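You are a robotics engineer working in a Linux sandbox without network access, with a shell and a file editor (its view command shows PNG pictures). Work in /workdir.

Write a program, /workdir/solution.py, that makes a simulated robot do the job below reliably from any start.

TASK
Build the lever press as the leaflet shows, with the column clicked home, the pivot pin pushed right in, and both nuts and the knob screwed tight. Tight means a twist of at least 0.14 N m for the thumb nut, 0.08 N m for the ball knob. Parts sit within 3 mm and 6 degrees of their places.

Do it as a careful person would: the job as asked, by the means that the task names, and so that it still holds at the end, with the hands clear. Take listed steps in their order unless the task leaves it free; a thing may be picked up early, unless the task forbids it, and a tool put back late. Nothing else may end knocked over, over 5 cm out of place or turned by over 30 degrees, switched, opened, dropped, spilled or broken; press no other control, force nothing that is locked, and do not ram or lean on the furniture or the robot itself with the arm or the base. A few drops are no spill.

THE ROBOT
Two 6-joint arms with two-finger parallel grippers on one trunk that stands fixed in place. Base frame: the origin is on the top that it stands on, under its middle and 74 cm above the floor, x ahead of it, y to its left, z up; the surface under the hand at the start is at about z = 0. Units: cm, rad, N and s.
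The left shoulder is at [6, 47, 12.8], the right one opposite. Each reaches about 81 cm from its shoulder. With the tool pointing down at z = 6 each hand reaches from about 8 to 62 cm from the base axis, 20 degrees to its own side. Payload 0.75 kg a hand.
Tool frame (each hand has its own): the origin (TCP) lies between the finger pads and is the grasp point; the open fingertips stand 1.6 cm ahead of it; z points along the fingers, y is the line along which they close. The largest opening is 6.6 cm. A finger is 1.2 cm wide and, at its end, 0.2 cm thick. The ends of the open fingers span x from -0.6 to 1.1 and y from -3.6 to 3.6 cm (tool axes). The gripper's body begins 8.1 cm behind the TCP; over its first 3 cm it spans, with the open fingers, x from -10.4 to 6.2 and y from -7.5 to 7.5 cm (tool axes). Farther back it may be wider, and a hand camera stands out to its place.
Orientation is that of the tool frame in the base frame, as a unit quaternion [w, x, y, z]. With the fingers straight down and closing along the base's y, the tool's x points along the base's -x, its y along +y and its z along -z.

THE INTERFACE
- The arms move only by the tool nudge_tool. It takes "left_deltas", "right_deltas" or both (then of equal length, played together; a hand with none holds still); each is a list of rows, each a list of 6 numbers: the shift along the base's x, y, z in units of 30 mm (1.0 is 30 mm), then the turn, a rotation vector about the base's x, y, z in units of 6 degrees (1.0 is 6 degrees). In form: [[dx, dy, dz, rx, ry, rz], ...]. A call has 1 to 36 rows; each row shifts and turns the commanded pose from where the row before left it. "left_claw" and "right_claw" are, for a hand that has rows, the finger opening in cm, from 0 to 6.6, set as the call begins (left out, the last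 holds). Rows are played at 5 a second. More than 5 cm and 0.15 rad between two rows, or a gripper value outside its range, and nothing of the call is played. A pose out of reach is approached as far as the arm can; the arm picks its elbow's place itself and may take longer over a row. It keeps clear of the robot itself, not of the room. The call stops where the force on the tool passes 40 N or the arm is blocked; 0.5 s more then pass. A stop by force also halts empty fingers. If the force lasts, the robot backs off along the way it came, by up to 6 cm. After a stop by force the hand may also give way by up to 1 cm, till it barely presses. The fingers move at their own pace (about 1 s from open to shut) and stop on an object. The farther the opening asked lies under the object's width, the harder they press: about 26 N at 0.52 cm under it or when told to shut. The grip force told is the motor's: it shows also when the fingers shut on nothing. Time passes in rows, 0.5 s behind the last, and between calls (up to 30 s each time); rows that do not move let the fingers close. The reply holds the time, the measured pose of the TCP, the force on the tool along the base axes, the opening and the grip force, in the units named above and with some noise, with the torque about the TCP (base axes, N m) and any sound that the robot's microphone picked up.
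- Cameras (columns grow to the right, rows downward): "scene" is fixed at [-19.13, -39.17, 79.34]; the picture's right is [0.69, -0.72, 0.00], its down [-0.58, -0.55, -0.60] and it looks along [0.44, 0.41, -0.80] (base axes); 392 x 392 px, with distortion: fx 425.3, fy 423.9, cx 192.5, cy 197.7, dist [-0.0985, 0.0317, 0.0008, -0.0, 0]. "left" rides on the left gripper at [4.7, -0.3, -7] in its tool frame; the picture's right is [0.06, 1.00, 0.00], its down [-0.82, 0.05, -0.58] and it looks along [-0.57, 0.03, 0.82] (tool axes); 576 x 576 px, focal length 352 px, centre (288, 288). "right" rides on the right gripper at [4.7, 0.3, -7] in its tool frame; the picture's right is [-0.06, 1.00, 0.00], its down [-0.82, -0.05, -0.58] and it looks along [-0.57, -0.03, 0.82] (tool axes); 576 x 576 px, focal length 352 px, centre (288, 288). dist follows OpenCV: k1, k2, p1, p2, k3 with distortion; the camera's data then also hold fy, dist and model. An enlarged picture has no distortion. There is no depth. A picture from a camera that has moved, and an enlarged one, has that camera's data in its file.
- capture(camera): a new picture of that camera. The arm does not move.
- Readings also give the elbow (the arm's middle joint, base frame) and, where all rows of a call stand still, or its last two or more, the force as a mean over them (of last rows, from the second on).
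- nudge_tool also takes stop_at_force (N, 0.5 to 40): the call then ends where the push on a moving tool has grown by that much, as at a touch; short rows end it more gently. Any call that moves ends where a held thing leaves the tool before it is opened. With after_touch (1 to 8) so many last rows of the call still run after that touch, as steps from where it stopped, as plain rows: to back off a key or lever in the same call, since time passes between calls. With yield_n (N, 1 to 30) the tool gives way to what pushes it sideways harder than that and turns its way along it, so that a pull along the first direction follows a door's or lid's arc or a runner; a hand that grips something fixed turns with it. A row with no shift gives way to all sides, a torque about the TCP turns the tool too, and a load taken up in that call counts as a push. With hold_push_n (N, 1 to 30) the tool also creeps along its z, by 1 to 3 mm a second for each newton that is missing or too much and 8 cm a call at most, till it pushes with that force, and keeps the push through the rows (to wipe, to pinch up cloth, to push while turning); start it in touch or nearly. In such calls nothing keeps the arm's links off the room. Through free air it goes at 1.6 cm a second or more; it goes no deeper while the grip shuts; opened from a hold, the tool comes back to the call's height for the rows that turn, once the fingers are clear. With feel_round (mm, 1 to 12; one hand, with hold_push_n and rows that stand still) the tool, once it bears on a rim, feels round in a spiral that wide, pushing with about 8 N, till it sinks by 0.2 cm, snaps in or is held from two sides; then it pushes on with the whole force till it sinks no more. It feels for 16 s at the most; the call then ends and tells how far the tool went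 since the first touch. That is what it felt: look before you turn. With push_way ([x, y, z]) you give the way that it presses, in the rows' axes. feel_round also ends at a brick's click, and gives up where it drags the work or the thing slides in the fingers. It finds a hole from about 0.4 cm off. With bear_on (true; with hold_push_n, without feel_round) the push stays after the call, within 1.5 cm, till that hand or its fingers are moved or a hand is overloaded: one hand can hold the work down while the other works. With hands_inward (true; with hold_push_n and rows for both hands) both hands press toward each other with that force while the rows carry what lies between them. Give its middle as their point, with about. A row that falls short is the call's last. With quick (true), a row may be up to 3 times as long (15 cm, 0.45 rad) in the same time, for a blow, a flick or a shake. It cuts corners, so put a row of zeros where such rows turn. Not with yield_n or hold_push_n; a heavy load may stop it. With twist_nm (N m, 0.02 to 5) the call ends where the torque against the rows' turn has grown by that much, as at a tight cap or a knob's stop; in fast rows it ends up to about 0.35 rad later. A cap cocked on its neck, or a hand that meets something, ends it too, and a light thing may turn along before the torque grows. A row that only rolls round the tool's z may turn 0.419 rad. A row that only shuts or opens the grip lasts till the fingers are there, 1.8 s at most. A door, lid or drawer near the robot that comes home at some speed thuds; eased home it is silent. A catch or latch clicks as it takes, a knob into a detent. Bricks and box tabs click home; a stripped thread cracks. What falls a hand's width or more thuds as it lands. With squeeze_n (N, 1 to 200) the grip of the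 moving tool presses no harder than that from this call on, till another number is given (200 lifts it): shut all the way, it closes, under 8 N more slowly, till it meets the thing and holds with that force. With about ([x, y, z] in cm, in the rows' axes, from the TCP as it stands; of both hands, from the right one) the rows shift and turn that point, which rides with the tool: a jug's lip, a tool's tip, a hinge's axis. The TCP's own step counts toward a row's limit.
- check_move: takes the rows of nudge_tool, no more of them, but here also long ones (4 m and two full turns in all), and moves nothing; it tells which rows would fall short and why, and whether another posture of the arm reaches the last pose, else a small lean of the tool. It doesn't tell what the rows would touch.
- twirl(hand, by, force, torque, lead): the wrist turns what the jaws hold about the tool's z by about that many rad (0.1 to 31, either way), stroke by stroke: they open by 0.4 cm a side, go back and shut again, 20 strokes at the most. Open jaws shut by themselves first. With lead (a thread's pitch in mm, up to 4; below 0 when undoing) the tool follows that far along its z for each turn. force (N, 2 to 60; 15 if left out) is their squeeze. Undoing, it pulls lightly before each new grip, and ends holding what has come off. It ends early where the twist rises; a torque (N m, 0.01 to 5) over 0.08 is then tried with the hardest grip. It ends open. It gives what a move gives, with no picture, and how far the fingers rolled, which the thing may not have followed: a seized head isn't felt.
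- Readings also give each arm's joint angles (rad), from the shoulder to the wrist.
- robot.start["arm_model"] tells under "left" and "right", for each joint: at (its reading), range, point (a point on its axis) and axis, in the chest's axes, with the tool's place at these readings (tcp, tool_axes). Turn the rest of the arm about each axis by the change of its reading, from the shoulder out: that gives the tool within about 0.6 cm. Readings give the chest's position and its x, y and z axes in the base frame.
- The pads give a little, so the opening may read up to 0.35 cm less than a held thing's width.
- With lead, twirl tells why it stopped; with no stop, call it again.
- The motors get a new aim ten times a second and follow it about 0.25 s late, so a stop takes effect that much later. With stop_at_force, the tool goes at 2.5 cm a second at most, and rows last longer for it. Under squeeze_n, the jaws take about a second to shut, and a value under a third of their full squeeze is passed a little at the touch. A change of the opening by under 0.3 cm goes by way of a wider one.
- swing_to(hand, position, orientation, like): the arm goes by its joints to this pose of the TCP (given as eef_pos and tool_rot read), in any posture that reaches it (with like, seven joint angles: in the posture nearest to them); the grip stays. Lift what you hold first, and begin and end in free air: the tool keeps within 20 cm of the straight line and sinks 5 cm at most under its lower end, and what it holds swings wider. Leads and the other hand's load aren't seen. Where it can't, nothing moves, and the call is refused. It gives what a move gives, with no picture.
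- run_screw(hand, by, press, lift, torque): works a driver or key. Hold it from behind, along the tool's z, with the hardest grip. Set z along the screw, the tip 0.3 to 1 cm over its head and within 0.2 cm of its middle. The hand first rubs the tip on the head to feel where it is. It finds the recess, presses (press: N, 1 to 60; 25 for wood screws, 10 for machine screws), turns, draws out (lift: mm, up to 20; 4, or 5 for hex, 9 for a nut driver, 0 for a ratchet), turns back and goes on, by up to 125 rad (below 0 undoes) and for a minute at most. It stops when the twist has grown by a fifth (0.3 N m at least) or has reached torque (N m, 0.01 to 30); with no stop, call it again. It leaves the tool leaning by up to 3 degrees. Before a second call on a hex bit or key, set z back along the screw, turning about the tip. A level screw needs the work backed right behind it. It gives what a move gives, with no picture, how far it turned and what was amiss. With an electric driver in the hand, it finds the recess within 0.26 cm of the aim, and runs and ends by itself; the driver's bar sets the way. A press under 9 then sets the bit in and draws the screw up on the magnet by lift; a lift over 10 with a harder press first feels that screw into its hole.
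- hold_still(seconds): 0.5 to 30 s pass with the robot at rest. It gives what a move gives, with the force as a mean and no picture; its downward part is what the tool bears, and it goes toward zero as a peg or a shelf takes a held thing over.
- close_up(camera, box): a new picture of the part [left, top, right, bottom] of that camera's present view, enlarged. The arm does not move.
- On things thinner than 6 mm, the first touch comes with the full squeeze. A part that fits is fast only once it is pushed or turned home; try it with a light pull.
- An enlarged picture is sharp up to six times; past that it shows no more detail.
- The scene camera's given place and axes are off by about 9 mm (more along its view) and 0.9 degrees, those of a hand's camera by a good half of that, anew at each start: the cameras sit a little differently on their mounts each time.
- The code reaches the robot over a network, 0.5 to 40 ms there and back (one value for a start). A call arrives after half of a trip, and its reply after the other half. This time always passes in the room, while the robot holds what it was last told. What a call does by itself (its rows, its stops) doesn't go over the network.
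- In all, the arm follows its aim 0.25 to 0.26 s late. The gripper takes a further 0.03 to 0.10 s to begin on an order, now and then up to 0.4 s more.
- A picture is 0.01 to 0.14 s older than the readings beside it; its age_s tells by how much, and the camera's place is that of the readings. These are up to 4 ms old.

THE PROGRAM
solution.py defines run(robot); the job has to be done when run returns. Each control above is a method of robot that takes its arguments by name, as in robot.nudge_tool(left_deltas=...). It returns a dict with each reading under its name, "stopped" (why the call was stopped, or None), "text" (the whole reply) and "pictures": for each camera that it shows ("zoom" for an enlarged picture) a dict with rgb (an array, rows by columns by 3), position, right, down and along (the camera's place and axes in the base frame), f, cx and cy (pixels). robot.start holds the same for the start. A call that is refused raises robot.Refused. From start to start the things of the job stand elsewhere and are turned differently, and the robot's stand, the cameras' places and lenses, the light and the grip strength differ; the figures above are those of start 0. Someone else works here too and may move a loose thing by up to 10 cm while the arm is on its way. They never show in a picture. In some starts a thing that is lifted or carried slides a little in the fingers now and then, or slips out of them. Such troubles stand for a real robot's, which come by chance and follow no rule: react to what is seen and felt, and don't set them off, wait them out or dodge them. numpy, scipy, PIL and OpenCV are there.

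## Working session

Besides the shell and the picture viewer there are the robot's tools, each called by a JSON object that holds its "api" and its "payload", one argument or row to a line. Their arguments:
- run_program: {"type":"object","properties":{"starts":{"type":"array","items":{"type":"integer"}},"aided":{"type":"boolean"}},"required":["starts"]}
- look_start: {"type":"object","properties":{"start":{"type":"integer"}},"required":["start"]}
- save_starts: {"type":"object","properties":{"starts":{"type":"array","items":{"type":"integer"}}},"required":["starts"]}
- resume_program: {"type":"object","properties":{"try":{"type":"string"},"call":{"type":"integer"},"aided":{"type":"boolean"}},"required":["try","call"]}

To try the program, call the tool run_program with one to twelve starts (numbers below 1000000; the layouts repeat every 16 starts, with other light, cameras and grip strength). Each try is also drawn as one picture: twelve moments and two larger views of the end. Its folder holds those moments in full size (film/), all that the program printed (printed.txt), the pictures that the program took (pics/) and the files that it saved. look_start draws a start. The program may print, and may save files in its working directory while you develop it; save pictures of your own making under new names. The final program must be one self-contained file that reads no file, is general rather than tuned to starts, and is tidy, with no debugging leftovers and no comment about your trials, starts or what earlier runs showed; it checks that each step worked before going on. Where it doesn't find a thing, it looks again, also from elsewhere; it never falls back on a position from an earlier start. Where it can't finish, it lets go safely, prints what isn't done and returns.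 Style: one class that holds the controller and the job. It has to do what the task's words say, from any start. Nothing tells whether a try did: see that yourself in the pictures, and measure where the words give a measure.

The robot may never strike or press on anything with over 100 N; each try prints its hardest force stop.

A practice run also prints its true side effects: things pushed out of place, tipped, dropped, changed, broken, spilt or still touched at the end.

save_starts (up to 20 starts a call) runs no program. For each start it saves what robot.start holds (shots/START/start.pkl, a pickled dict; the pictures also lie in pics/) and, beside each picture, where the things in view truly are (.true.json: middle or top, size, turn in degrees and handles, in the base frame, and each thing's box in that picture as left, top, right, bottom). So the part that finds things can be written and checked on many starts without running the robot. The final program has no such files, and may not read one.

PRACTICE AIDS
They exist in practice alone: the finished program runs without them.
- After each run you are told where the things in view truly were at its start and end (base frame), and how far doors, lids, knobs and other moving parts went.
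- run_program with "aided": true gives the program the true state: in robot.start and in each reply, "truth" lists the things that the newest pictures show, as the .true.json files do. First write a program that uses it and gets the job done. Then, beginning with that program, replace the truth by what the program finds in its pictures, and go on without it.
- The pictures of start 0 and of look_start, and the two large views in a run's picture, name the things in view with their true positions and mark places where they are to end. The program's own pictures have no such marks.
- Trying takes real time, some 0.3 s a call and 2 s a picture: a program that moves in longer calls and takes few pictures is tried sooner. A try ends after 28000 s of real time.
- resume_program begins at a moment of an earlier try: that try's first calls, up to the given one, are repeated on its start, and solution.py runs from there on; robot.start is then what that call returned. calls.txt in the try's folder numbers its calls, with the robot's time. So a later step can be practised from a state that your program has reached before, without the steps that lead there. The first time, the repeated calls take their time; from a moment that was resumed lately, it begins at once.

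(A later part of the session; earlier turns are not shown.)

```bash
cd /workdir && cat src/e_control.py
```

```text
# ---------------------------------------------------------------- the controller and the job

SEATED = 0.16
PARK = (30, 19, 27, -5)
SURVEY = [(62, 37, 25), (68, 38, 24, -5, -95), (64, 38, 24, 10, 95), (86, 29, 27, 0, -20), (125, 19, 27, -5),
          (95, 19, 27, -5), (65, 19, 27, -5), (42, 35, 26, 5, 15), (14, 36, 26, 5, -15), (0, 19, 27, -5), PARK]


class Setback(Exception):
    """A step did not work out and may be tried again."""


class PressBuilder:
    def __init__(self, robot):
        self.robot, self.clicked = robot, False
        start = robot.start
        self.arms = [Bag(name=name, side=side, shoulder=np.add(start["arm_model"][name]["point"][1], start["chest position"]),
                         errors=np.zeros(17), sense=np.zeros(6), bias=np.zeros(6), drag=np.zeros(6), load=None, claw=6.6, exit=0 * Z)
                     for name, side in (("left", -1), ("right", 1))]
        self.read(start)
        for arm in self.arms:
            arm.goal, arm.aim = arm.joints, forward(arm, arm.joints)
            picture = start["pictures"][arm.name]
            axes = rot(rotvec(np.column_stack([picture[key] for key in ("right", "down", "along")])))
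            arm.mount = inv(arm.aim) @ frame(picture["position"], axes)
            arm.lens = lens_of(picture)
        self.things = [Bag(name=name, kind=entry, shape=SHAPES[name], seat=seat, pose=None, down=-Z, host=None,
                           lost=False, near=False, worked=False, done=False, gap=np.inf, turned=0.0, tried=[])
                       for name, entry in KINDS.items() for seat in entry.places or [None]]
        self.body = [(POST, frame())] + [(FOOT, frame(arm.shoulder * [1, 1, 0])) for arm in self.arms]
        self.named = {thing.name: thing for thing in self.things}

    # ------------------------------------------------------------ moving the joints

    def ask(self, control, **arguments):
        """Calls the robot and listens for the column's catch."""
        reply = getattr(self.robot, control)(**arguments)
        self.clicked |= any(sound in reply["text"].partition("heard")[2] for sound in ("snap", "click"))
        return reply

    def read(self, reply):
        """Takes in the readings; the TCP's place refines the coarser joint angles."""
        self.reply = reply
        for arm in self.arms:
            coarse = np.delete(reply[f"{arm.name}_joint angles"], 2)
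            tool = forward(arm, coarse)
            lever = tool[:3, :3] @ jacobian(arm, coarse)[:3]
            miss = reply[f"{arm.name}_eef_pos"] - tool[:3, 3]
            arm.joints = coarse + lever.T @ np.linalg.solve(lever @ lever.T + 300 * np.eye(3), miss)
            arm.opening = reply[f"{arm.name}_width"]
            arm.tool = tool_at(arm, arm.joints)

    def play(self, arm, orders):
        """Sends the motors' aims as rows. Tells whether all of them were played."""
        rows = []
        for order in orders:
            aim, pieces = forward(arm, order), 2
            while pieces > 1:
                row = row_between(arm.aim, aim)
                rolling = max(norm(row[:3]), norm(np.cross(row[3:], aim[:3, 2]))) < 0.03
                pieces = int(max(norm(row[:3]), norm(row[3:])) / (3.9 if rolling else 1.4)) + 1
                row = (row / pieces).round(2)
                rows.append(row.tolist())
                arm.aim = frame(arm.aim[:3, 3] + 3 * row[:3], rot(row[3:] * 6 * DEG) @ arm.aim[:3, :3])
        for first in range(0, len(rows), 36):
            self.read(self.ask("nudge_tool", **{f"{arm.name}_deltas": rows[first:first + 36], f"{arm.name}_claw": arm.claw}))
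            if self.reply["stopped"]:
                lost = "left the tool" in self.reply["stopped"]
                arm.goal, arm.aim = arm.joints, forward(arm, arm.joints + servo_lead(arm.joints, 0) + arm.bias)
                self.aim_at(arm, arm.joints)
                if lost and arm.load:
                    raise Setback(f"the {arm.load.name} slipped out of the fingers")
                return False
        return True

    def aim_at(self, arm, joints):
        """Goes a short way by the joints, which lands more exactly than rows do and sets the motors' aim anew."""
        sense = np.clip((joints - arm.goal) / 0.004, -1, 1)
        aim = forward(arm, joints + servo_lead(joints, sense) + arm.bias + arm.drag * sense)
        quaternion = np.roll(Rotation.from_matrix(aim[:3, :3]).as_quat(), 1)
        try:
            self.read(self.ask("swing_to", hand=arm.name, position=aim[:3, 3].tolist(), orientation=quaternion.tolist(),
                               like=np.insert(joints, 2, 0).tolist()))
        except self.robot.Refused as why:
            self.note("refused", why)
            return False
        arm.goal, arm.sense, arm.aim = joints, sense, aim
        return True

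    def allowed(self, arm, path, alone=False):
        """Whether the robot would let the arm follow these joint angles, now or once the other arm has left it alone."""
        poses = [arm.aim] + [forward(arm, joints) for joints in path[::-(len(path) // 30 + 1)][::-1]]
        try:
            reply = self.ask("check_move", **{f"{arm.name}_deltas": [row_between(*two).tolist() for two in zip(poses, poses[1:])]})
        except self.robot.Refused:
            return False
        return "fall short" not in reply["text"] or alone and "other arm" in reply["text"]

    def drive(self, arm, path, free=True, force=(0, 0, 0)):
        """Follows joint angles, leading each motor by its sag and friction; in free air it learns these."""
        orders, stroke = [], np.ptp([arm.goal, *path], axis=0)
        for joints, push in zip(path, np.broadcast_to(force, (len(path), 3))):
            arm.goal, arm.sense = joints, np.clip(arm.sense + (joints - arm.goal) / 0.004, -1, 1)
            press = push @ arm.tool[:3, :3] @ jacobian(arm, joints)[:3] / STIFFNESS
            orders.append(joints + servo_lead(joints, arm.sense) + arm.bias + arm.drag * arm.sense + press)
        start = arm.tool
        if not self.play(arm, orders + orders[-1:]) and free:
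            if norm((arm.tool - start)[:3, 3]) < 1 or arm.joints[2] > 1.3:
                raise Setback(f"the {arm.name} arm was stopped on its way")
            # In a stretched arm the joints' friction alone can read as an overload.
            rest = path[np.argmin(norm(path - arm.joints, axis=1)):]
            self.drive(arm, [joints for a, b in zip([arm.joints, *rest], rest) for joints in joint_line(a, b, 0.3)])
        elif free:
            miss = np.clip(arm.goal - arm.joints, -0.03, 0.03) * (stroke > 0.009)
            arm.bias = arm.bias + 0.5 * miss
            arm.drag = np.clip(arm.drag + 0.2 * miss * arm.sense, -0.004, 0.008)

    def settle(self, arm, goal, point=PAD, within=(0.06, 0.15), back=Z, tries=8):
        """Brings a point of the tool within (sideways, upright) cm of its goal. The joints stick, so each try
        draws back and comes in afresh from the same side, with what the last one taught."""
        start, end = joints_for(arm, frame(0.9 * back) @ goal), joints_for(arm, goal)
        away = start - np.where(end - start > -0.002, 0.016, -0.016) * [1, 0.5, 1, 1, 1, 1]
        for count in range(tries):
            miss, twist = carry(goal, point) - carry(arm.tool, point), rotvec(inv(goal) @ arm.tool)
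            if max(norm(miss[:2]) / within[0], abs(miss[2]) / within[1], norm(twist) / 0.013) < 1 + 0.15 * count:
                return
            self.drive(arm, [start, away], free=False)
            if not self.aim_at(arm, end):
                self.drive(arm, joint_line(arm.goal, end, 0.2), free=False)
            arm.bias = arm.bias + (0.4 if count else 0.7) * np.clip(end - arm.joints, -0.015, 0.015)

    def glide(self, arm, goal, stride=0.8, free=True):
        """Moves the tool in a straight line."""
        self.drive(arm, straight_line(arm, tool_at(arm, arm.goal), goal, stride), free)

    def wiggle(self, arm, goal, way, push, sway=3.0, roll=0.02):
        """Pushes toward a pose with about that force (N), swaying and rolling a little so that nothing sticks."""
        joints, angles = joints_for(arm, goal), np.arange(16) * PI / 3
        size = np.minimum(np.minimum(angles + 1, angles[::-1]) / 3, 1)
        circle = np.column_stack([np.cos(angles), np.sin(angles), 0 * angles]) * size[:, None] @ rot(swing(Z, way + 1e-6)).T
        arm.goal, arm.sense = joints, np.zeros(6)
        self.drive(arm, joints + np.outer(roll * size * np.sin(1.5 * angles), np.eye(6)[5]), free=False, force=sway * circle + push * way)

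    def spin(self, arm, tool, roll):
        """Rolls the wrist to that angle, clockwise from behind, with the tool at that place. Gives the twist
        (N m) that the wrist then bears, from its torque and from how far it trails."""
        joints, start, end = joints_for(arm, tool), arm.goal[5], arm.side * roll
        path = [np.append(joints[:5], angle) for angle in np.linspace(start, end, int(abs(end - start) / 0.35) + 2)]
        arm.goal, arm.sense = path[0], np.zeros(6)
        self.drive(arm, path, free=False)
        torque = -np.dot(self.reply[f"{arm.name}_ft_torque"], arm.tool[:3, 2]) - 0.06
        return (torque + 14 * arm.side * (arm.goal - arm.joints)[5]) / 2

    def set_claw(self, arm, opening, rows=4):
        arm.claw = float(min(opening, 6.6))
        self.read(self.ask("nudge_tool", **{f"{arm.name}_deltas": [[0] * 6] * rows, f"{arm.name}_claw": arm.claw}))

    def travel(self, arm, goal):
        """Goes to a tool pose by the shortest of several ways, over or round things, that keeps clear of them."""
        other, end = self.arms[arm is self.arms[0]], joints_for(arm, goal)
        obstacles = self.scenery() + [(TABLE, frame())] + arm_bodies(other, other.joints)
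        need = np.minimum(*(gaps(arm_bodies(arm, joints), obstacles, 3.0) for joints in (arm.joints, end))) - 0.3
        paths = []
        for height, reach in [(h, r) for r in (70, 36, 24) for h in (0, 10, 15, 20, 25, 29, 33)]:
            stops = [arm.goal, *(drawn_in(arm, tool, height, r) for tool, r in
                                 ((arm.tool, 70), (arm.tool, reach), (goal, reach), (goal, 70))), end]
            paths.append([joints for a, b in zip(stops, stops[1:]) for joints in joint_line(a, b)])
        best = Bag(room=-1.5, path=None)
        for path in sorted(paths, key=len):
            room = 0.0
            for joints in path:
                left = gaps(arm_bodies(arm, joints), obstacles, 3.0)
                room = min(room, np.where(left < np.minimum(need, 0.8), -9, left - need).min())
                if room <= best.room:
                    break
            if room > best.room and self.allowed(arm, path):
                best = Bag(room=room, path=path)
                if room == 0:
                    break
        if best.path is None:
            raise Setback(f"the {arm.name} arm has no clear way")
        self.drive(arm, best.path)

    def rise(self, arm, height):
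        """Lifts the hand by that much, or up to where it is clear of everything."""
        if arm.tool[2, 3] < 25:
            self.drive(arm, joint_line(arm.goal, drawn_in(arm, arm.tool, min(arm.tool[2, 3] + height, 26), 70), 0.5), free=False)

    def park(self, arm):
        goal = polar_pose(arm, *PARK)
        if norm(arm.tool[:3, 3] - goal[:3, 3]) > 5:
            self.travel(arm, goal)

    def make_way(self, arm, opening):
        """Parks the other arm and opens this hand."""
        self.park(self.arms[arm is self.arms[0]])
        self.set_claw(arm, opening, 2)
```

```bash
cd /workdir && cat src/f_sight.py
```

```text
    # ------------------------------------------------------------ seeing

    def look(self, arm):
        picture = self.ask("capture", camera=arm.name)["pictures"][arm.name]
        return Bag(**vars(lens_of(picture)), rgb=np.array(picture["rgb"], np.uint8)[..., :3].copy(), arm=arm, joints=arm.joints,
                   opening=arm.opening, eye=arm.tool @ arm.mount, doubt=np.diag((2.5 * SLACK) ** 2), slack=np.zeros(6), fits=[])

    def scenery(self, *without):
        """Shapes and poses of all that stands on the table."""
        things = [(t.shape, t.pose) for t in self.things if t.pose is not None and t not in without]
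        return things + self.body

    def screens(self, view, *without):
        """What may hide a thing, in the camera's frame."""
        back, arm = inv(view.eye), view.arm
        standing = self.scenery(*without, *(thing for thing in self.things if self.root(thing).lost))
        bodies = finger_bodies(inv(arm.mount), view.opening - 0.15) + [(shape, back @ pose) for shape, pose in standing]
        if arm.load and arm.load not in without:
            bodies.append((arm.load.shape, inv(arm.mount) @ arm.hold))
        return bodies

    def find_mount(self, arm, views):
        """Places the camera on the hand by the outline of the open fingers, and takes the table's colour."""
        pair = make_shape([carry(pose, finger.solids[0]) for finger, pose in finger_bodies(frame(), 6.6)])
        pair.edges = pair.edges[pair.edges[:, 2] > -3.5] * (np.arange(18) != 15)
        given, lever = inv(arm.mount), adjoint(arm.mount)
        spread = lever * MOUNT_SPREAD ** 2 @ lever.T
        blend = Bag(**vars(arm.lens), rgb=np.sort([view.rgb for view in views], axis=0)[2 * len(views) // 3])
        fit = max((snap(blend, pair, start, spread, reach=0.4, anchor=given) for depth in np.arange(-2.5, 2.6, 0.5)
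                   for start in slide(blend, pair, [frame(depth * Z) @ given], 1.2, count=2)), key=lambda f: f.score)
        arm.mount = arm.seen_mount = inv(fit.pose)
        arm.mount_weight = 0.3 * lever.T @ fit.information @ lever + np.diag(MOUNT_SPREAD ** -2)
        arm.table = np.median(np.vstack([blurred(view, 0.8)[self.bare(view)][::50].copy() for view in views]), 0)

    def bare(self, view, *without):
        """The pixels that look at the table and at nothing known on it."""
        back = inv(view.eye)
        known = cv2.dilate(silhouettes(view, self.screens(view, *without)), np.ones((11, 11)))
        return (silhouettes(view, [(WORKTOP, back)]) > 0) & (known == 0)

    def calibrate(self, views):
        """Adjusts the arms' errors, the camera mounts and the places of the things to all that the views show."""
        marks = [t for t in self.things if t.pose is not None]
        first = 46 + 3 * len(marks)
        size = first + 6 * len(views)
        for last in (False, False, False, True):
            weight = np.diag(np.concatenate([*[ARM_SPREAD ** -2, np.zeros(6)] * 2, np.full(first - 46, 0.01),
                                             *[SLACK ** -2] * len(views)]))
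            for k, arm in enumerate(self.arms):
                weight[23 * k + 17:23 * k + 23, 23 * k + 17:23 * k + 23] = arm.mount_weight
            pull = -weight @ np.concatenate([*(np.append(a.errors, twist_of(inv(a.seen_mount) @ a.mount)) for a in self.arms),
                                             np.zeros(first - 46), *(view.slack for view in views)])
            levers = np.zeros((len(views), 6, size))
            for k, view in enumerate(views):
                own = 23 * self.arms.index(view.arm)
                view.eye = tool_at(view.arm, view.joints) @ view.arm.mount @ step(view.slack)
                levers[k, :, own:own + 23] = eye_jacobian(view.arm, view.joints)
                levers[k, :, first + 6 * k:first + 6 * k + 6] = np.eye(6)
                for thing, fit in view.fits:
                    expected, column = inv(view.eye) @ thing.pose, 46 + 3 * marks.index(thing)
                    miss = twist_of(inv(expected) @ fit.pose)
                    lever = -adjoint(inv(expected)) @ levers[k]
                    lever[:, column:column + 3] = np.eye(6)[:, [0, 1, 5]]
                    trust = tempered(fit)
                    trust = trust / (1 + (miss @ trust @ miss / 16) * fit.checked)
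                    fit.checked = True
                    weight += lever.T @ trust @ lever
                    pull += lever.T @ trust @ miss
            if last:
                break
            change = np.linalg.solve(weight, pull)
            for arm, part in zip(self.arms, change[:46].reshape(2, 23)):
                arm.errors, arm.mount = arm.errors + part[:17], arm.mount @ step(part[17:])
                arm.tool = tool_at(arm, arm.joints)
            for thing, (x, y, yaw) in zip(marks, change[46:first].reshape(-1, 3)):
                thing.pose = thing.pose @ frame((x, y, 0), rot(Z * yaw))
            for view, part in zip(views, change[first:].reshape(-1, 6)):
                view.slack = view.slack + part
        covariance = np.linalg.inv(weight)
        for view, lever in zip(views, levers):
            view.doubt = lever @ covariance @ lever.T

    def rate(self, view, thing, fit, screens):
        """Weighs a fit's score by how much of the thing shows and has the right colour."""
        fit.score *= min(1.0, fit.length / 7)
        points = carry(fit.pose, thing.shape.core)
        pixels = project(view, points)
        shown = ((pixels > 0) & (pixels < view.size - 1)).all(1) & ~screened(points, screens)
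        if shown.any():
            share = coloured(sample(blurred(view, 0.8), pixels[None, shown]) - view.arm.table, thing.kind.colour).mean()
            fit.score *= min(1.0, 0.3 + share)
        return fit

    def match(self, view, thing, pose, wander=0.1):
        """Fits a thing where it is expected to stand, give or take `wander` cm."""
        shape, seen, screens = thing.shape, inv(view.eye) @ pose, self.screens(view, thing)
        lever = adjoint(inv(seen))
        spread = lever @ view.doubt @ lever.T + level_spread(pose, wander, wander / shape.radius + 0.02)
        sigma = np.sqrt(np.linalg.eigvalsh(spread[:3, :3])[-1])
        starts = [seen] * int(sigma < 0.3) + slide(view, shape, [seen], 0.2 + 2.2 * sigma, screens, 1 + (sigma > 0.8))
        fits = [self.rate(view, thing, snap(view, shape, start, spread, screens, anchor=seen), screens) for start in starts or [seen]]
        return max(fits, key=lambda fit: fit.score - 0.01 * (norm((fit.pose - seen)[:3, 3]) / sigma) ** 2)

    def showing(self, view, thing, pose):
        """How well a view shows a thing at that pose: the share of it that is seen, and more when it is near."""
        points = carry(inv(view.eye) @ pose, thing.shape.core)
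        pixels = project(view, points)
        shown = (points[:, 2] > 5) & ((pixels > 5) & (pixels < view.size - 6)).all(1)
        if shown.any():
            shown &= ~screened(points, self.screens(view, thing))
        least = 0.6 if thing.shape.radius < 4 else 0.4 if thing.shape.radius < 10 else 0.2
        return (shown.mean() > least) * shown.mean() * view.f / max(points[:, 2].mean(), 5)

    def seeds(self, thing, views):
        """Places where a patch of the thing's colour and size shows, with their views, the likeliest first."""
        found, sides = [], thing.shape.high - thing.shape.low
        for view in views:
            for pixel, area in zip(*blobs(view, view.arm.table, thing.kind.colour, self.bare(view, thing))):
                way = view.eye[:3, :3] @ rays(view, pixel)
                distance = (sides[2] / 2 - view.eye[2, 3]) / min(way[2], -0.01)
                size = np.log(area * (distance / view.f) ** 2 / (0.4 * sides @ np.roll(sides, 1)))
                if -1.8 < size < 1.4 and distance < 60:
                    found.append((abs(size) + distance / 30, view, view.eye[:3, 3] + way * distance))
        return [entry[1:] for entry in sorted(found, key=lambda entry: entry[0])]

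    def guess(self, view, thing, place, downs):
        """The best fit of a thing that lies near that place, turned any way."""
        shape, back, screens = thing.shape, inv(view.eye), self.screens(view, thing)
        fits = []
        for down in downs:
            turns = thing.kind.turns if abs(down[2]) > 0.99 else 1
            yaws = np.arange(0, 2 * PI / turns, min(0.3, 0.9 / shape.radius)) if turns else [0]
            poses = [back @ resting(shape, down, yaw, place) for yaw in yaws]
            height = carry(view.eye @ poses[0], shape.middle)[2]
            for start in slide(view, shape, poses, 0.6 + 0.4 * shape.radius, screens):
                start = along_ray(view.eye @ start, shape.middle, view.eye[:3, 3], height)
                lever = adjoint(inv(back @ start))
                spread = lever @ view.doubt @ lever.T + level_spread(start, 1.0, 0.15)
                fit = self.rate(view, thing, snap(view, shape, back @ start, spread, screens, 0.4), screens)
                fit.down = down
                fits.append(fit)
        return max(fits, key=lambda f: f.score, default=None)

    def discover(self, thing, views, downs=(-Z,), least=0.42):
        """Seeks a thing in the views; a find must hold up in all those that should show it."""
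        best, tried = Bag(score=least, pose=None), []
        for view, place in self.seeds(thing, views)[:40]:
            if sum(norm(place - other) < 1.5 for other in tried) > 1:
                continue
            tried.append(place)
            fit = self.guess(view, thing, place, downs)
            if not fit or fit.score < best.score - 0.08:
                continue
            found = grounded(thing.shape, view.eye @ fit.pose, fit.down, view.eye[:3, 3])
            wander = 0.15 + 40 * np.sqrt(view.doubt[3, 3] + view.doubt[4, 4])
            for pose in (found, half_turned(thing.shape, found))[:1 + (thing.kind.turns == 1 or abs(fit.down[2]) < 0.99)]:
                shares = [(self.showing(other, thing, pose), other) for other in views]
                fits = [(share, other, self.match(other, thing, pose, wander)) for share, other in shares if share > 0]
                score = (sum(share * f.score for share, _, f in fits) + 0.6) / (sum(share for share, _, _ in fits) + 2)
                if score > best.score:
                    best = Bag(score=score, pose=pose, down=fit.down, fits=fits)
            if best.score > 0.62:
                break
        if best.pose is not None:
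            self.move_to(thing, best.pose)
            thing.down, thing.lost = best.down, False
            self.note("found", thing.name, round(best.score, 2), best.down, best.pose[:3, 3])
            for _, view, fit in best.fits:
                view.fits += [(thing, fit)] * int(fit.score > 0.45)
        return best.pose is not None

    def find_leaflet(self, views):
        """The leaflet faces the robot; it stands where its rim lies on edges and its print inside the rim."""
        leaflet = self.named["leaflet"]
        places = np.stack(np.meshgrid(np.arange(36, 72, 0.8), np.arange(-26, 26, 0.8), 0), -1).reshape(-1, 1, 3)
        edges = leaflet.shape.edges[::9]
        outward = unit(np.cross(edges[:, 3:6], [-0.88, 0, 0.47]))
        outward *= np.sign(((edges[:, :3] - leaflet.shape.middle) * outward).sum(1))[:, None]
        yaws = np.arange(-6, 7, 3) * DEG
        scores = np.zeros((len(yaws), len(places)))
        for view in views:
            hidden = cv2.dilate(silhouettes(view, self.screens(view, leaflet)), np.ones((15, 15)))[::4, ::4]
            strength = np.pad((edge_maps(view, (0, 0), view.size // 4, 4).max(0) * (hidden == 0))[1:-1, 1:-1], 1)
            for score, yaw in zip(scores, yaws):
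                for offset, weight in ((0, 1), (-2, 0.3), (1.6, -0.7), (3, -0.6)):
                    points = carry(inv(view.eye), places + (edges[:, :3] + offset * outward) @ rot(Z * yaw).T)
                    score += weight * sample(strength, project(view, points) / 4).sum(1)
        yaw, place = np.unravel_index(scores.argmax(), scores.shape)
        leaflet.pose = frame(places[place, 0], rot(Z * yaws[yaw]))

    def survey(self):
        """Looks over the whole table with both hands, finds the kit and learns the arms' errors from it."""
        views = []
        for arm in self.arms:
            self.drive(arm, joint_line(arm.goal, backward(arm, polar_pose(arm, *PARK))), free=False)
            self.aim_at(arm, arm.goal)
        for arm in self.arms:
            for entry in SURVEY:
                self.drive(arm, joint_line(arm.goal, backward(arm, polar_pose(arm, *entry))))
                views.append(self.look(arm))
            self.find_mount(arm, views[-len(SURVEY):])
        self.calibrate(views)
        for thing in sorted(self.things, key=lambda t: PLAINEST_FIRST.index(t.name)):
            if thing.name == "leaflet":
                self.find_leaflet(views)
            elif thing.name in IN_HOLDER and self.named["holder"].pose is not None:
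                self.attach(thing, self.named["holder"], IN_HOLDER[thing.name])
            elif self.discover(thing, views):
                self.calibrate(views)

    def seek(self, thing):
        """Looks for a thing again, first near where it last was and then all over the table."""
        near = np.array([25, 0, 0]) if thing.pose is None else thing.pose[:3, 3] * [1, 1, 0]
        outlooks = [(arm, frame(3 * Z) @ polar_pose(arm, *entry)) for arm in self.arms for entry in SURVEY]
        views = []
        for arm, tool in sorted(outlooks, key=lambda outlook: norm(carry(outlook[1], (-10, 0, 27)) - near)):
            try:
                self.make_way(arm, 6.6)
                self.travel(arm, tool)
            except Setback:
                continue
            views.append(self.look(arm))
            if len(views) > 1 and self.discover(thing, views[-3:], thing.kind.rests, 0.45 if thing.name == "base" else 0.5):
                return
        if not self.discover(thing, views, thing.kind.rests):
            raise Setback(f"the {thing.name} is nowhere to be seen")

    def lose(self, view, thing):
        """Notes that a thing is missing from the view, alone or together with what it sat on."""
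        while thing.host and self.spot(view, thing.host) is None:
            thing = thing.host
        thing.host, thing.lost = None, True
        return Setback(f"the {thing.name} is not where it was")

    def move_to(self, thing, pose):
        """Notes a new pose for a thing and for all that is joined to it."""
        for member in self.family(thing):
            if member is not thing and (thing.done or not thing.host):
                member.pose = pose @ inv(thing.pose) @ member.pose
        thing.pose = pose

    def attach(self, thing, host, seat):
        thing.host, thing.pose, thing.down = host, host.pose @ seat, -Z

    def root(self, thing):
        return self.root(thing.host) if thing.host else thing

    def family(self, thing):
        return [t for t in self.things if t.pose is not None and self.root(t) is self.root(thing)]

    def vantage(self, arm, thing, tool):
        """That tool pose, or one a little aside from which more of the thing shows."""
        best, obstacles, room = Bag(length=-1, tool=tool), self.scenery(), None
        across = unit(tool[:3, 1] * [1, 1, 0])
        for x, y in ((0, 0), (3, 0), (-3, 0), (0, 3), (0, -3), (2, 3), (2, -3), (-2, 3), (-2, -3)):
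            moved = frame(x * np.cross(Z, across) + y * across) @ tool
            joints = joints_for(arm, moved)
            gap = gaps(arm_bodies(arm, joints), obstacles, 1.5).min()
            room = gap if room is None else room
            if in_range(joints) and gap >= room:
                view = Bag(**vars(arm.lens), arm=arm, eye=moved @ arm.mount, opening=arm.opening)
                length = outline(view, thing.shape, inv(view.eye) @ thing.pose, self.screens(view, thing)).weight.sum()
                if length / (1 + 0.05 * np.hypot(x, y)) > best.length:
                    best = Bag(length=length / (1 + 0.05 * np.hypot(x, y)), tool=moved)
        return best.tool

    def viewpoints(self, arm, thing, way):
        """Tool poses from which a shift of the thing along that way (in its own axes) shows, the best first."""
        found, obstacles = [], self.scenery() + [(TABLE, frame())]
        middle, distance = carry(thing.pose, thing.shape.middle), 14 + 0.7 * thing.shape.radius
        for yaw, tilt, farther in [(y, t, f) for y in np.arange(12) * PI / 6 for t in (-0.3, 0, 0.3) for f in (0, 7)]:
            tool = frame(middle, rot(Z * yaw) @ rot(Y * (PI - tilt))) @ frame(-carry(arm.mount, Z * (distance + farther)))
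            joints = joints_for(arm, tool)
            if in_range(joints) and gaps(arm_bodies(arm, joints), obstacles, 2.0).min() > 1.8:
                view = Bag(**vars(arm.lens), arm=arm, eye=tool @ arm.mount, opening=arm.opening)
                seen = inv(view.eye) @ thing.pose
                line = outline(view, thing.shape, seen, self.screens(view, thing), 100)
                found.append((line.weight @ abs(trace(view, line, seen)[2][:, :3] @ way) / (1 + strain(joints)), tool))
        return [tool for _, tool in sorted(found, key=lambda entry: -entry[0])]

    def shortfall(self, view, thing):
        """How far a part lies from its place on its host; endless if it doesn't show there."""
        seen, entry = self.spot(view, self.named[thing.kind.host]), thing.kind
        if seen is None:
            return np.inf
        home, screens = inv(view.eye) @ seen @ thing.seat, self.screens(view, thing)
        loose, starts = abs(entry.way), [frame(-entry.way * gap) for gap in np.arange(0, entry.depth + 0.5, 0.4)]
        if thing.name == "lever":
            loose, starts = X + 0.5 * Z, starts + [frame((x, 0, 0.1)) @ AHEAD for x in (-1, -0.5, 0, 0.5)]
        spread = np.append(0.05 + 0.3 * loose ** 3, [0.02, 0.02, 0.02])
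        fits = [self.rate(view, thing, snap(view, thing.shape, home @ start, spread, screens, 0.25), screens) for start in starts]
        fit = max(fits, key=lambda f: f.score + 0.02 * (f is fits[0]))
        self.note(view, thing, fit, seen @ thing.seat)
        if fit.score < 0.4:
            return np.inf
        thing.offset = inv(home) @ fit.pose
        return norm(thing.offset[:3, 3] * loose)

    def inspect(self, thing, glance=True):
        """Measures how far a part is from home: at a glance or, where that leaves doubt, from where it shows best."""
        arm = thing.arm
        self.attach(thing, self.named[thing.kind.host], thing.seat)
        found = [self.shortfall(self.look(arm), thing)] if glance else []
        if not glance or found[0] > 0.1:
            self.rise(arm, 2)
            self.make_way(arm, 6.6)
            for tool in self.viewpoints(arm, thing, X if thing.name == "lever" else thing.kind.way)[:9:4]:
                self.travel(arm, tool)
                found.append(self.shortfall(self.look(arm), thing))
                if found[-1] < SEATED or np.isfinite(found).sum() > 1:
                    break
        thing.gap = min(found[len(found) > 3:], default=np.inf)
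        thing.lost, thing.done = thing.gap == np.inf, thing.worked and thing.gap < SEATED + 0.04 * len(thing.tried[1:4])
        self.note("gap", np.array(found), self.true(thing))
        if thing.lost:
            thing.host = None
        elif not thing.done:
            thing.pose = thing.pose @ thing.offset

    def follow(self, view, thing, seen):
        """Refines where this arm saw a thing a moment ago; None if it is no longer there."""
        fit = snap(view, thing.shape, inv(view.eye) @ seen, FOLLOW_SPREAD, self.screens(view, thing), 0.2)
        self.note(view, thing, fit, seen)
        return view.eye @ fit.pose if fit.score > 0.4 or fit.length < 5 else None

    def spot(self, view, thing):
        """Where a standing thing shows, as this arm reckons, or None. All that is joined to it is moved along."""
        fit = self.match(view, thing, thing.pose, 0.15)
        if fit.score < 0.6:
            wide = self.match(view, thing, thing.pose, 0.8)
            fit = wide if wide.score > fit.score + 0.08 else fit
        self.note(view, thing, fit)
        if fit.score < 0.38:
            return None
        seen, middle = view.eye @ fit.pose, thing.shape.middle
        axes = rot(Z * heading(seen @ inv(thing.pose)) * (thing.kind.turns > 0 or thing.host is None))
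        self.move_to(thing, frame((carry(seen, middle) - axes @ carry(thing.pose, middle)) * [1, 1, 0], axes) @ thing.pose)
        return seen

    def check_hold(self, view):
        """Measures how the load lies between the fingers: as it was grasped, unless it has plainly slid."""
        arm, thing = view.arm, view.arm.load
        back, screens = inv(arm.mount), self.screens(view, thing)
        lever = adjoint(inv(arm.hold) @ frame(PAD))
        fit = snap(view, thing.shape, back @ arm.hold, lever * HOLD_SPREAD ** 2 @ lever.T, screens, 0.2, back @ arm.grasp)
        if fit.score < 0.68:
            loose = lever * (HOLD_SPREAD * [5, 1, 5, 2, 3, 2]) ** 2 @ lever.T
            pivoted = [back @ frame(PAD, rot(Y * angle)) @ frame(-PAD) @ arm.grasp for angle in np.arange(-9, 10) / 10]
            starts = slide(view, thing.shape, pivoted, 1.2, screens) + slide(view, thing.shape, pivoted[9:10], 1.2, screens, 2)
            other = max((snap(view, thing.shape, start, loose, screens, 0.3, min(pivoted, key=lambda p: norm((p - start)[:3, :3])))
                         for start in starts), key=lambda f: f.score, default=fit)
            if other.score > fit.score + 0.05 + 1 / (other.length + 1):
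                fit, arm.grasp = other, arm.mount @ other.pose
                self.note("SLID", self.true(thing))
        self.note(view, thing, fit)
        arm.hold = arm.mount @ fit.pose

    def note(self, *what):
        pass
```

```bash
cd /workdir && cat src/g_plan.py
```

```text
    # ------------------------------------------------------------ choosing grips

    def holds(self, thing, lifting=True):
        """Ways to hold a thing, the best first; each has the thing's pose in the tool's frame."""
        found = []
        for rank, grip in enumerate(grip for grip in thing.kind.grips if grip.lifts or not lifting):
            for side in (1, -1) if thing.kind.turns == 1 else (1,):
                across = side * (X if grip.across is None else grip.across)
                for tilt in (t for t in (0, 8, -8, 16, -16, 30, -30, 40, -40) if t <= grip.most):
                    forward = rot(across * tilt * DEG) @ -Z
                    tool = frame(grip.point, np.column_stack([np.cross(across, forward), across, forward]))
                    pad = PAD * [tilt != 0 or thing.name not in TWISTS, 1, 1]
                    found.append(Bag(pose=frame(pad) @ inv(tool), width=grip.width, tilt=tilt, key=(rank, side, tilt),
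                                     cost=rank + 0.1 * abs(tilt - grip.tilt) + 0.7 * thing.tried.count((rank, side, tilt))))
        return sorted(found, key=lambda hold: hold.cost)

    def stance(self, arm, thing, hold, pose, retreat, camera=None):
        """The best of the like turns in which a thing at that pose can be held, with room to come and go."""
        options, count = [], thing.kind.turns or 24
        for k in range(count):
            turned = pose @ turn(Z * 2 * PI * k / count)
            tools = [frame(shift) @ turned @ inv(hold.pose) for shift in (0 * Z, retreat, retreat + 2 * Z)]
            joints = np.array([joints_for(arm, tool) for tool in tools])
            if in_range(joints):
                aside = 0 if camera is None else 2 * (1 - tools[0][:3, 0] @ camera)
                options.append(Bag(cost=strain(joints) + 0.03 * joints[0, 5] ** 2 + aside, pose=turned, tools=tools))
        best, obstacles = Bag(cost=np.inf), self.scenery(thing)
        for option in sorted(options, key=lambda o: o.cost):
            if option.cost >= best.cost:
                break
            bodies = [hand_bodies(tool, min(hold.width + 1.4, 6.6)) for tool in option.tools]
            fingers = gaps([body for hand in bodies for body in hand[:2]], obstacles).min()
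            palm = gaps([body for hand in bodies for body in hand[2:]], obstacles + [(TABLE, frame())]).min()
            option.cost += max(1.2 - fingers, 0) * 2 + max(2 - palm, 0) * 2
            if fingers > 0.15 and palm > 0.5 and option.cost < best.cost:
                over = drawn_in(arm, option.tools[0], 24, 70)
                margin = frame(0.45 * unit((arm.shoulder - pose[:3, 3]) * [1, 1, 0]) - 0.6 * Z)
                way = joint_line(arm.goal, over, 5) + [joints_for(arm, margin @ tool) for tool in option.tools[::-1]]
                if gaps(bodies[0], self.body[1:], 10.0).min() > 9 or self.allowed(arm, way, alone=True):
                    best = option
        return best

    def grips_at(self, thing, pose, among, retreat=3 * Z, camera=None, bound=np.inf):
        """Those of the grips that also serve at this pose, each with the turn that it needs there; the best first."""
        found = []
        for grip in among:
            if grip.cost < bound:
                stance = self.stance(grip.arm, thing, grip.hold, pose, retreat, camera)
                if grip.cost + stance.cost < bound:
                    found.append(Bag(arm=grip.arm, hold=grip.hold, cost=grip.cost + stance.cost,
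                                     turns=[*grip.turns, inv(pose) @ stance.pose]))
        return sorted(found, key=lambda grip: grip.cost)

    def grips(self, thing, lifting=True):
        return [Bag(arm=arm, hold=hold, cost=hold.cost, turns=[]) for hold in self.holds(thing, lifting) for arm in self.arms]

    def fitting(self, thing, among, bound=np.inf):
        """Those of the grips with which a part can be put in its place."""
        host, entry = self.named[thing.kind.host], thing.kind
        axes = host.pose[:3, :3]
        among = [grip for grip in among if thing.name not in TWISTS or grip.hold.tilt == 0]
        return self.grips_at(thing, host.pose @ thing.seat, among, -axes @ entry.way * (entry.depth + 0.3),
                             None if entry.camera is None else axes @ entry.camera, bound)

    def awkwardness(self, pose):
        """How hard the press would be to build with its base at that pose."""
        base, before, total = self.named["base"], [thing.pose for thing in self.things], 0.0
        base.pose = pose
        for thing in self.things:
            if thing.kind.host:
                place, start = self.named[thing.kind.host].pose @ thing.seat, pose if thing.pose is None else thing.pose
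                own = min(self.arms, key=lambda arm: norm(start[:3, 3] - arm.shoulder))
                cost = 0.3 * norm(place[:3, 3] - own.shoulder)
                for grip in self.grips(thing):
                    if grip.arm is not own:
                        grip.cost += 9 if thing.name in IN_HOLDER else 2
                    cost = min([cost] + [found.cost for found in self.fitting(thing, [grip], cost)])
                thing.pose, total = place, total + cost ** 2 / 8
        for thing, old in zip(self.things, before):
            thing.pose = old
        return total

    def base_route(self):
        """Free steps that slide the base to where the press is easier to build; none if it stands well enough."""
        base = self.named["base"]
        obstacles = self.scenery(base)
        need = np.minimum(gaps([(base.shape, base.pose)], obstacles), 1.8) - 0.1
        best = Bag(cost=self.awkwardness(base.pose) - 3, cell=(0, 0, 0), route=[])
        border, met = [best], {best.cell}
        for _ in range(6):
            here = min(border, key=lambda node: node.cost, default=best)
            border = [node for node in border if node is not here]
            for move in np.vstack([np.eye(3), -np.eye(3)]):
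                x, y, yaw = cell = tuple(here.cell + move)
                pose = frame((3 * x, 3 * y, 0)) @ base.pose @ turn(Z * 0.3 * yaw)
                if cell not in met and (gaps([(base.shape, pose)], obstacles) > need).all():
                    border.append(Bag(cost=self.awkwardness(pose) + 0.7 * len(here.route), cell=cell, route=[*here.route, pose]))
                met.add(cell)
            best = min([best, *border], key=lambda node: node.cost)
            if all(node.cost > best.cost + 2 for node in border):
                break
        return best.route

    def clearings(self, thing):
        """Free places on the table, well apart; those with room and between the arms come first."""
        obstacles, found = self.scenery(thing), []
        disc = make_shape([lathe(0, 0, *((z, norm((thing.shape.high - thing.shape.middle)[:2])) for z in (0.5, 8)), sides=12)], spacing=0.6)
        places = [np.array([x, y, 0.0]) for x in range(8, 42, 3) for y in range(-30, 31, 3)]
        rooms = [gaps([(disc, frame(place))], obstacles).min() for place in places]
        costs = [max(norm(place - arm.shoulder) for arm in self.arms) - 3 * room for place, room in zip(places, rooms)]
        for k in np.argsort(costs):
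            if rooms[k] > 0.8 and all(norm(places[k] - other) > 5 for other in found):
                found.append(places[k])
        return found

    def plan(self, thing):
        """The best grip for taking a thing to its place or, where that serves better, first to a free spot."""
        entry, grips = thing.kind, self.grips(thing)
        takes, gives = self.grips_at(thing, thing.pose, grips), self.fitting(thing, grips)
        best = (self.fitting(thing, takes) or [Bag(cost=np.inf)])[0]
        best.stop = None
        for count, spot in enumerate(self.clearings(thing)[:14] if takes and gives and thing.name not in IN_HOLDER else []):
            extra = 2 + 0.5 * count
            for yaw in np.arange(0, 2 * PI / entry.turns, PI / 6) if entry.turns else [0]:
                stop = resting(thing.shape, -Z, yaw, spot)
                for second in self.grips_at(thing, stop, gives[:5], bound=best.cost - extra - takes[0].cost)[:1]:
                    for first in self.grips_at(thing, stop, takes[:5], bound=best.cost - extra - second.cost)[:1]:
                        best = first
                        best.cost, best.stop = first.cost + second.cost + extra, stop
        if best.cost == np.inf:
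            thing.lost = not thing.host
            raise Setback(f"there is no grip that takes the {thing.name} to its place")
        best.take, best.give = best.turns
        return best

    # ------------------------------------------------------------ taking and giving

    def grasp(self, thing, plan):
        arm, hold = plan.arm, plan.hold
        reach = plan.take @ inv(hold.pose)
        self.make_way(arm, hold.width + 1.6)
        self.travel(arm, self.vantage(arm, thing, frame(5 * Z) @ thing.pose @ reach))
        seen = self.spot(view := self.look(arm), thing)
        if seen is not None:
            self.glide(arm, frame(4 * Z) @ seen @ reach)
            self.glide(arm, frame(2 * Z) @ seen @ reach, 0.5)
            seen = self.follow(view := self.look(arm), thing, seen)
        if seen is not None:
            self.settle(arm, frame(2 * Z) @ seen @ reach, within=(0.1, 0.15))
            self.glide(arm, seen @ reach, 0.4, free=False)
            seen = self.follow(view := self.look(arm), thing, seen)
        if seen is None:
            raise self.lose(view, thing)
        if norm((arm.tool - seen @ reach)[:3, 3]) > 0.7:
            raise Setback(f"the fingers did not get round the {thing.name}")
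        self.set_claw(arm, 0)
        self.note("took", (arm.tool - seen @ reach)[:3, 3], arm.opening)
        if abs(arm.opening - hold.width + 0.1) > 0.35:
            raise Setback(f"the fingers missed the {thing.name}")
        miss = twist_of(frame(-PAD) @ inv(arm.tool) @ seen @ reach @ frame(PAD))
        arm.hold = arm.grasp = frame(PAD) @ step(miss * [1, 0, 1, 0, 1, 0]) @ frame(-PAD) @ hold.pose
        arm.load, thing.pose, thing.host, thing.worked = thing, None, None, False

    def enter(self, thing, plan):
        """Lines the load up with its place and starts it in. Gives the load's pose once it is home."""
        arm, host, depth = plan.arm, self.named[thing.kind.host], thing.kind.depth
        out, tip = -host.pose[:3, :3] @ thing.kind.way, np.maximum(thing.kind.way, 0) * depth

        def over(seen, gap):
            return frame(out * (depth + gap)) @ seen @ thing.seat @ plan.give @ inv(arm.hold)

        for _ in range(5):
            self.travel(arm, self.vantage(arm, host, over(host.pose, 2)))
            view = self.look(arm)
            self.check_hold(view)
            slid = twist_of(frame(-PAD) @ arm.hold @ inv(plan.hold.pose) @ frame(PAD))
            limits = (0.3, 0.5, 0.08) if thing.name in TWISTS else (0.6, 0.55, 0.25)
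            if (abs(slid[::2]) > limits).any() and thing.name not in IN_HOLDER and len(thing.tried) < 4:
                raise Setback(f"the {thing.name} has slid in the fingers")
            seen = self.spot(view, host)
            if seen is None:
                raise self.lose(view, host)
            thing.near = True
            self.glide(arm, over(seen, 1.8))
            self.glide(arm, over(seen, 0.5), 0.4)
            view = self.look(arm)
            self.check_hold(view)
            seen = self.follow(view, host, seen)
            if seen is None:
                continue
            home = seen @ thing.seat @ plan.give
            self.settle(arm, over(seen, 0.35), carry(arm.hold, tip), (0.045, 0.15), out)
            self.note("settled", carry(arm.tool @ arm.hold, tip) - carry(home, tip), self.true(thing))
            started, arm.exit = over(seen, -0.7), out * (depth + 0.5)
            self.glide(arm, started, 0.25, free=False)
            for sway in (2.5, 4):
                self.note("entered", carry(arm.tool @ arm.hold, tip) - carry(home, tip), self.true(thing))
                if (arm.tool - started)[:3, 3] @ out > 0.4:
                    self.wiggle(arm, started, -out, 4, sway)
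            self.check_hold(self.look(arm))
            self.note("entered", carry(arm.tool @ arm.hold, tip) - carry(home, tip), self.true(thing))
            if (carry(arm.tool @ arm.hold, tip) - carry(home, tip)) @ out < depth - 0.27:
                return home
            arm.goal, arm.exit = arm.joints, 0 * Z
            self.glide(arm, frame(1.5 * out) @ arm.tool, 0.4, free=False)
        raise Setback(f"the {thing.name} would not go in")

    def let_go(self, arm):
        thing, arm.load, arm.exit = arm.load, None, 0 * Z
        thing.pose, thing.down = arm.tool @ arm.hold, -Z
        arm.goal, arm.sense = arm.joints, np.zeros(6)
        self.drive(arm, [arm.joints], free=False)
        self.set_claw(arm, arm.opening + 1.4)
        self.glide(arm, frame(4.5 * Z) @ arm.tool, 0.6)

    def put_down(self, arm, pose):
        thing = arm.load
        self.travel(arm, frame(3 * Z) @ pose @ inv(arm.hold))
        self.check_hold(self.look(arm))
        self.glide(arm, frame(1.2 * Z) @ pose @ inv(arm.hold), 0.5)
        self.glide(arm, frame(-0.3 * Z) @ pose @ inv(arm.hold), 0.3, free=False)
        self.let_go(arm)
        thing.pose = pose
        if self.spot(view := self.look(arm), thing) is None:
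            raise self.lose(view, thing)
```

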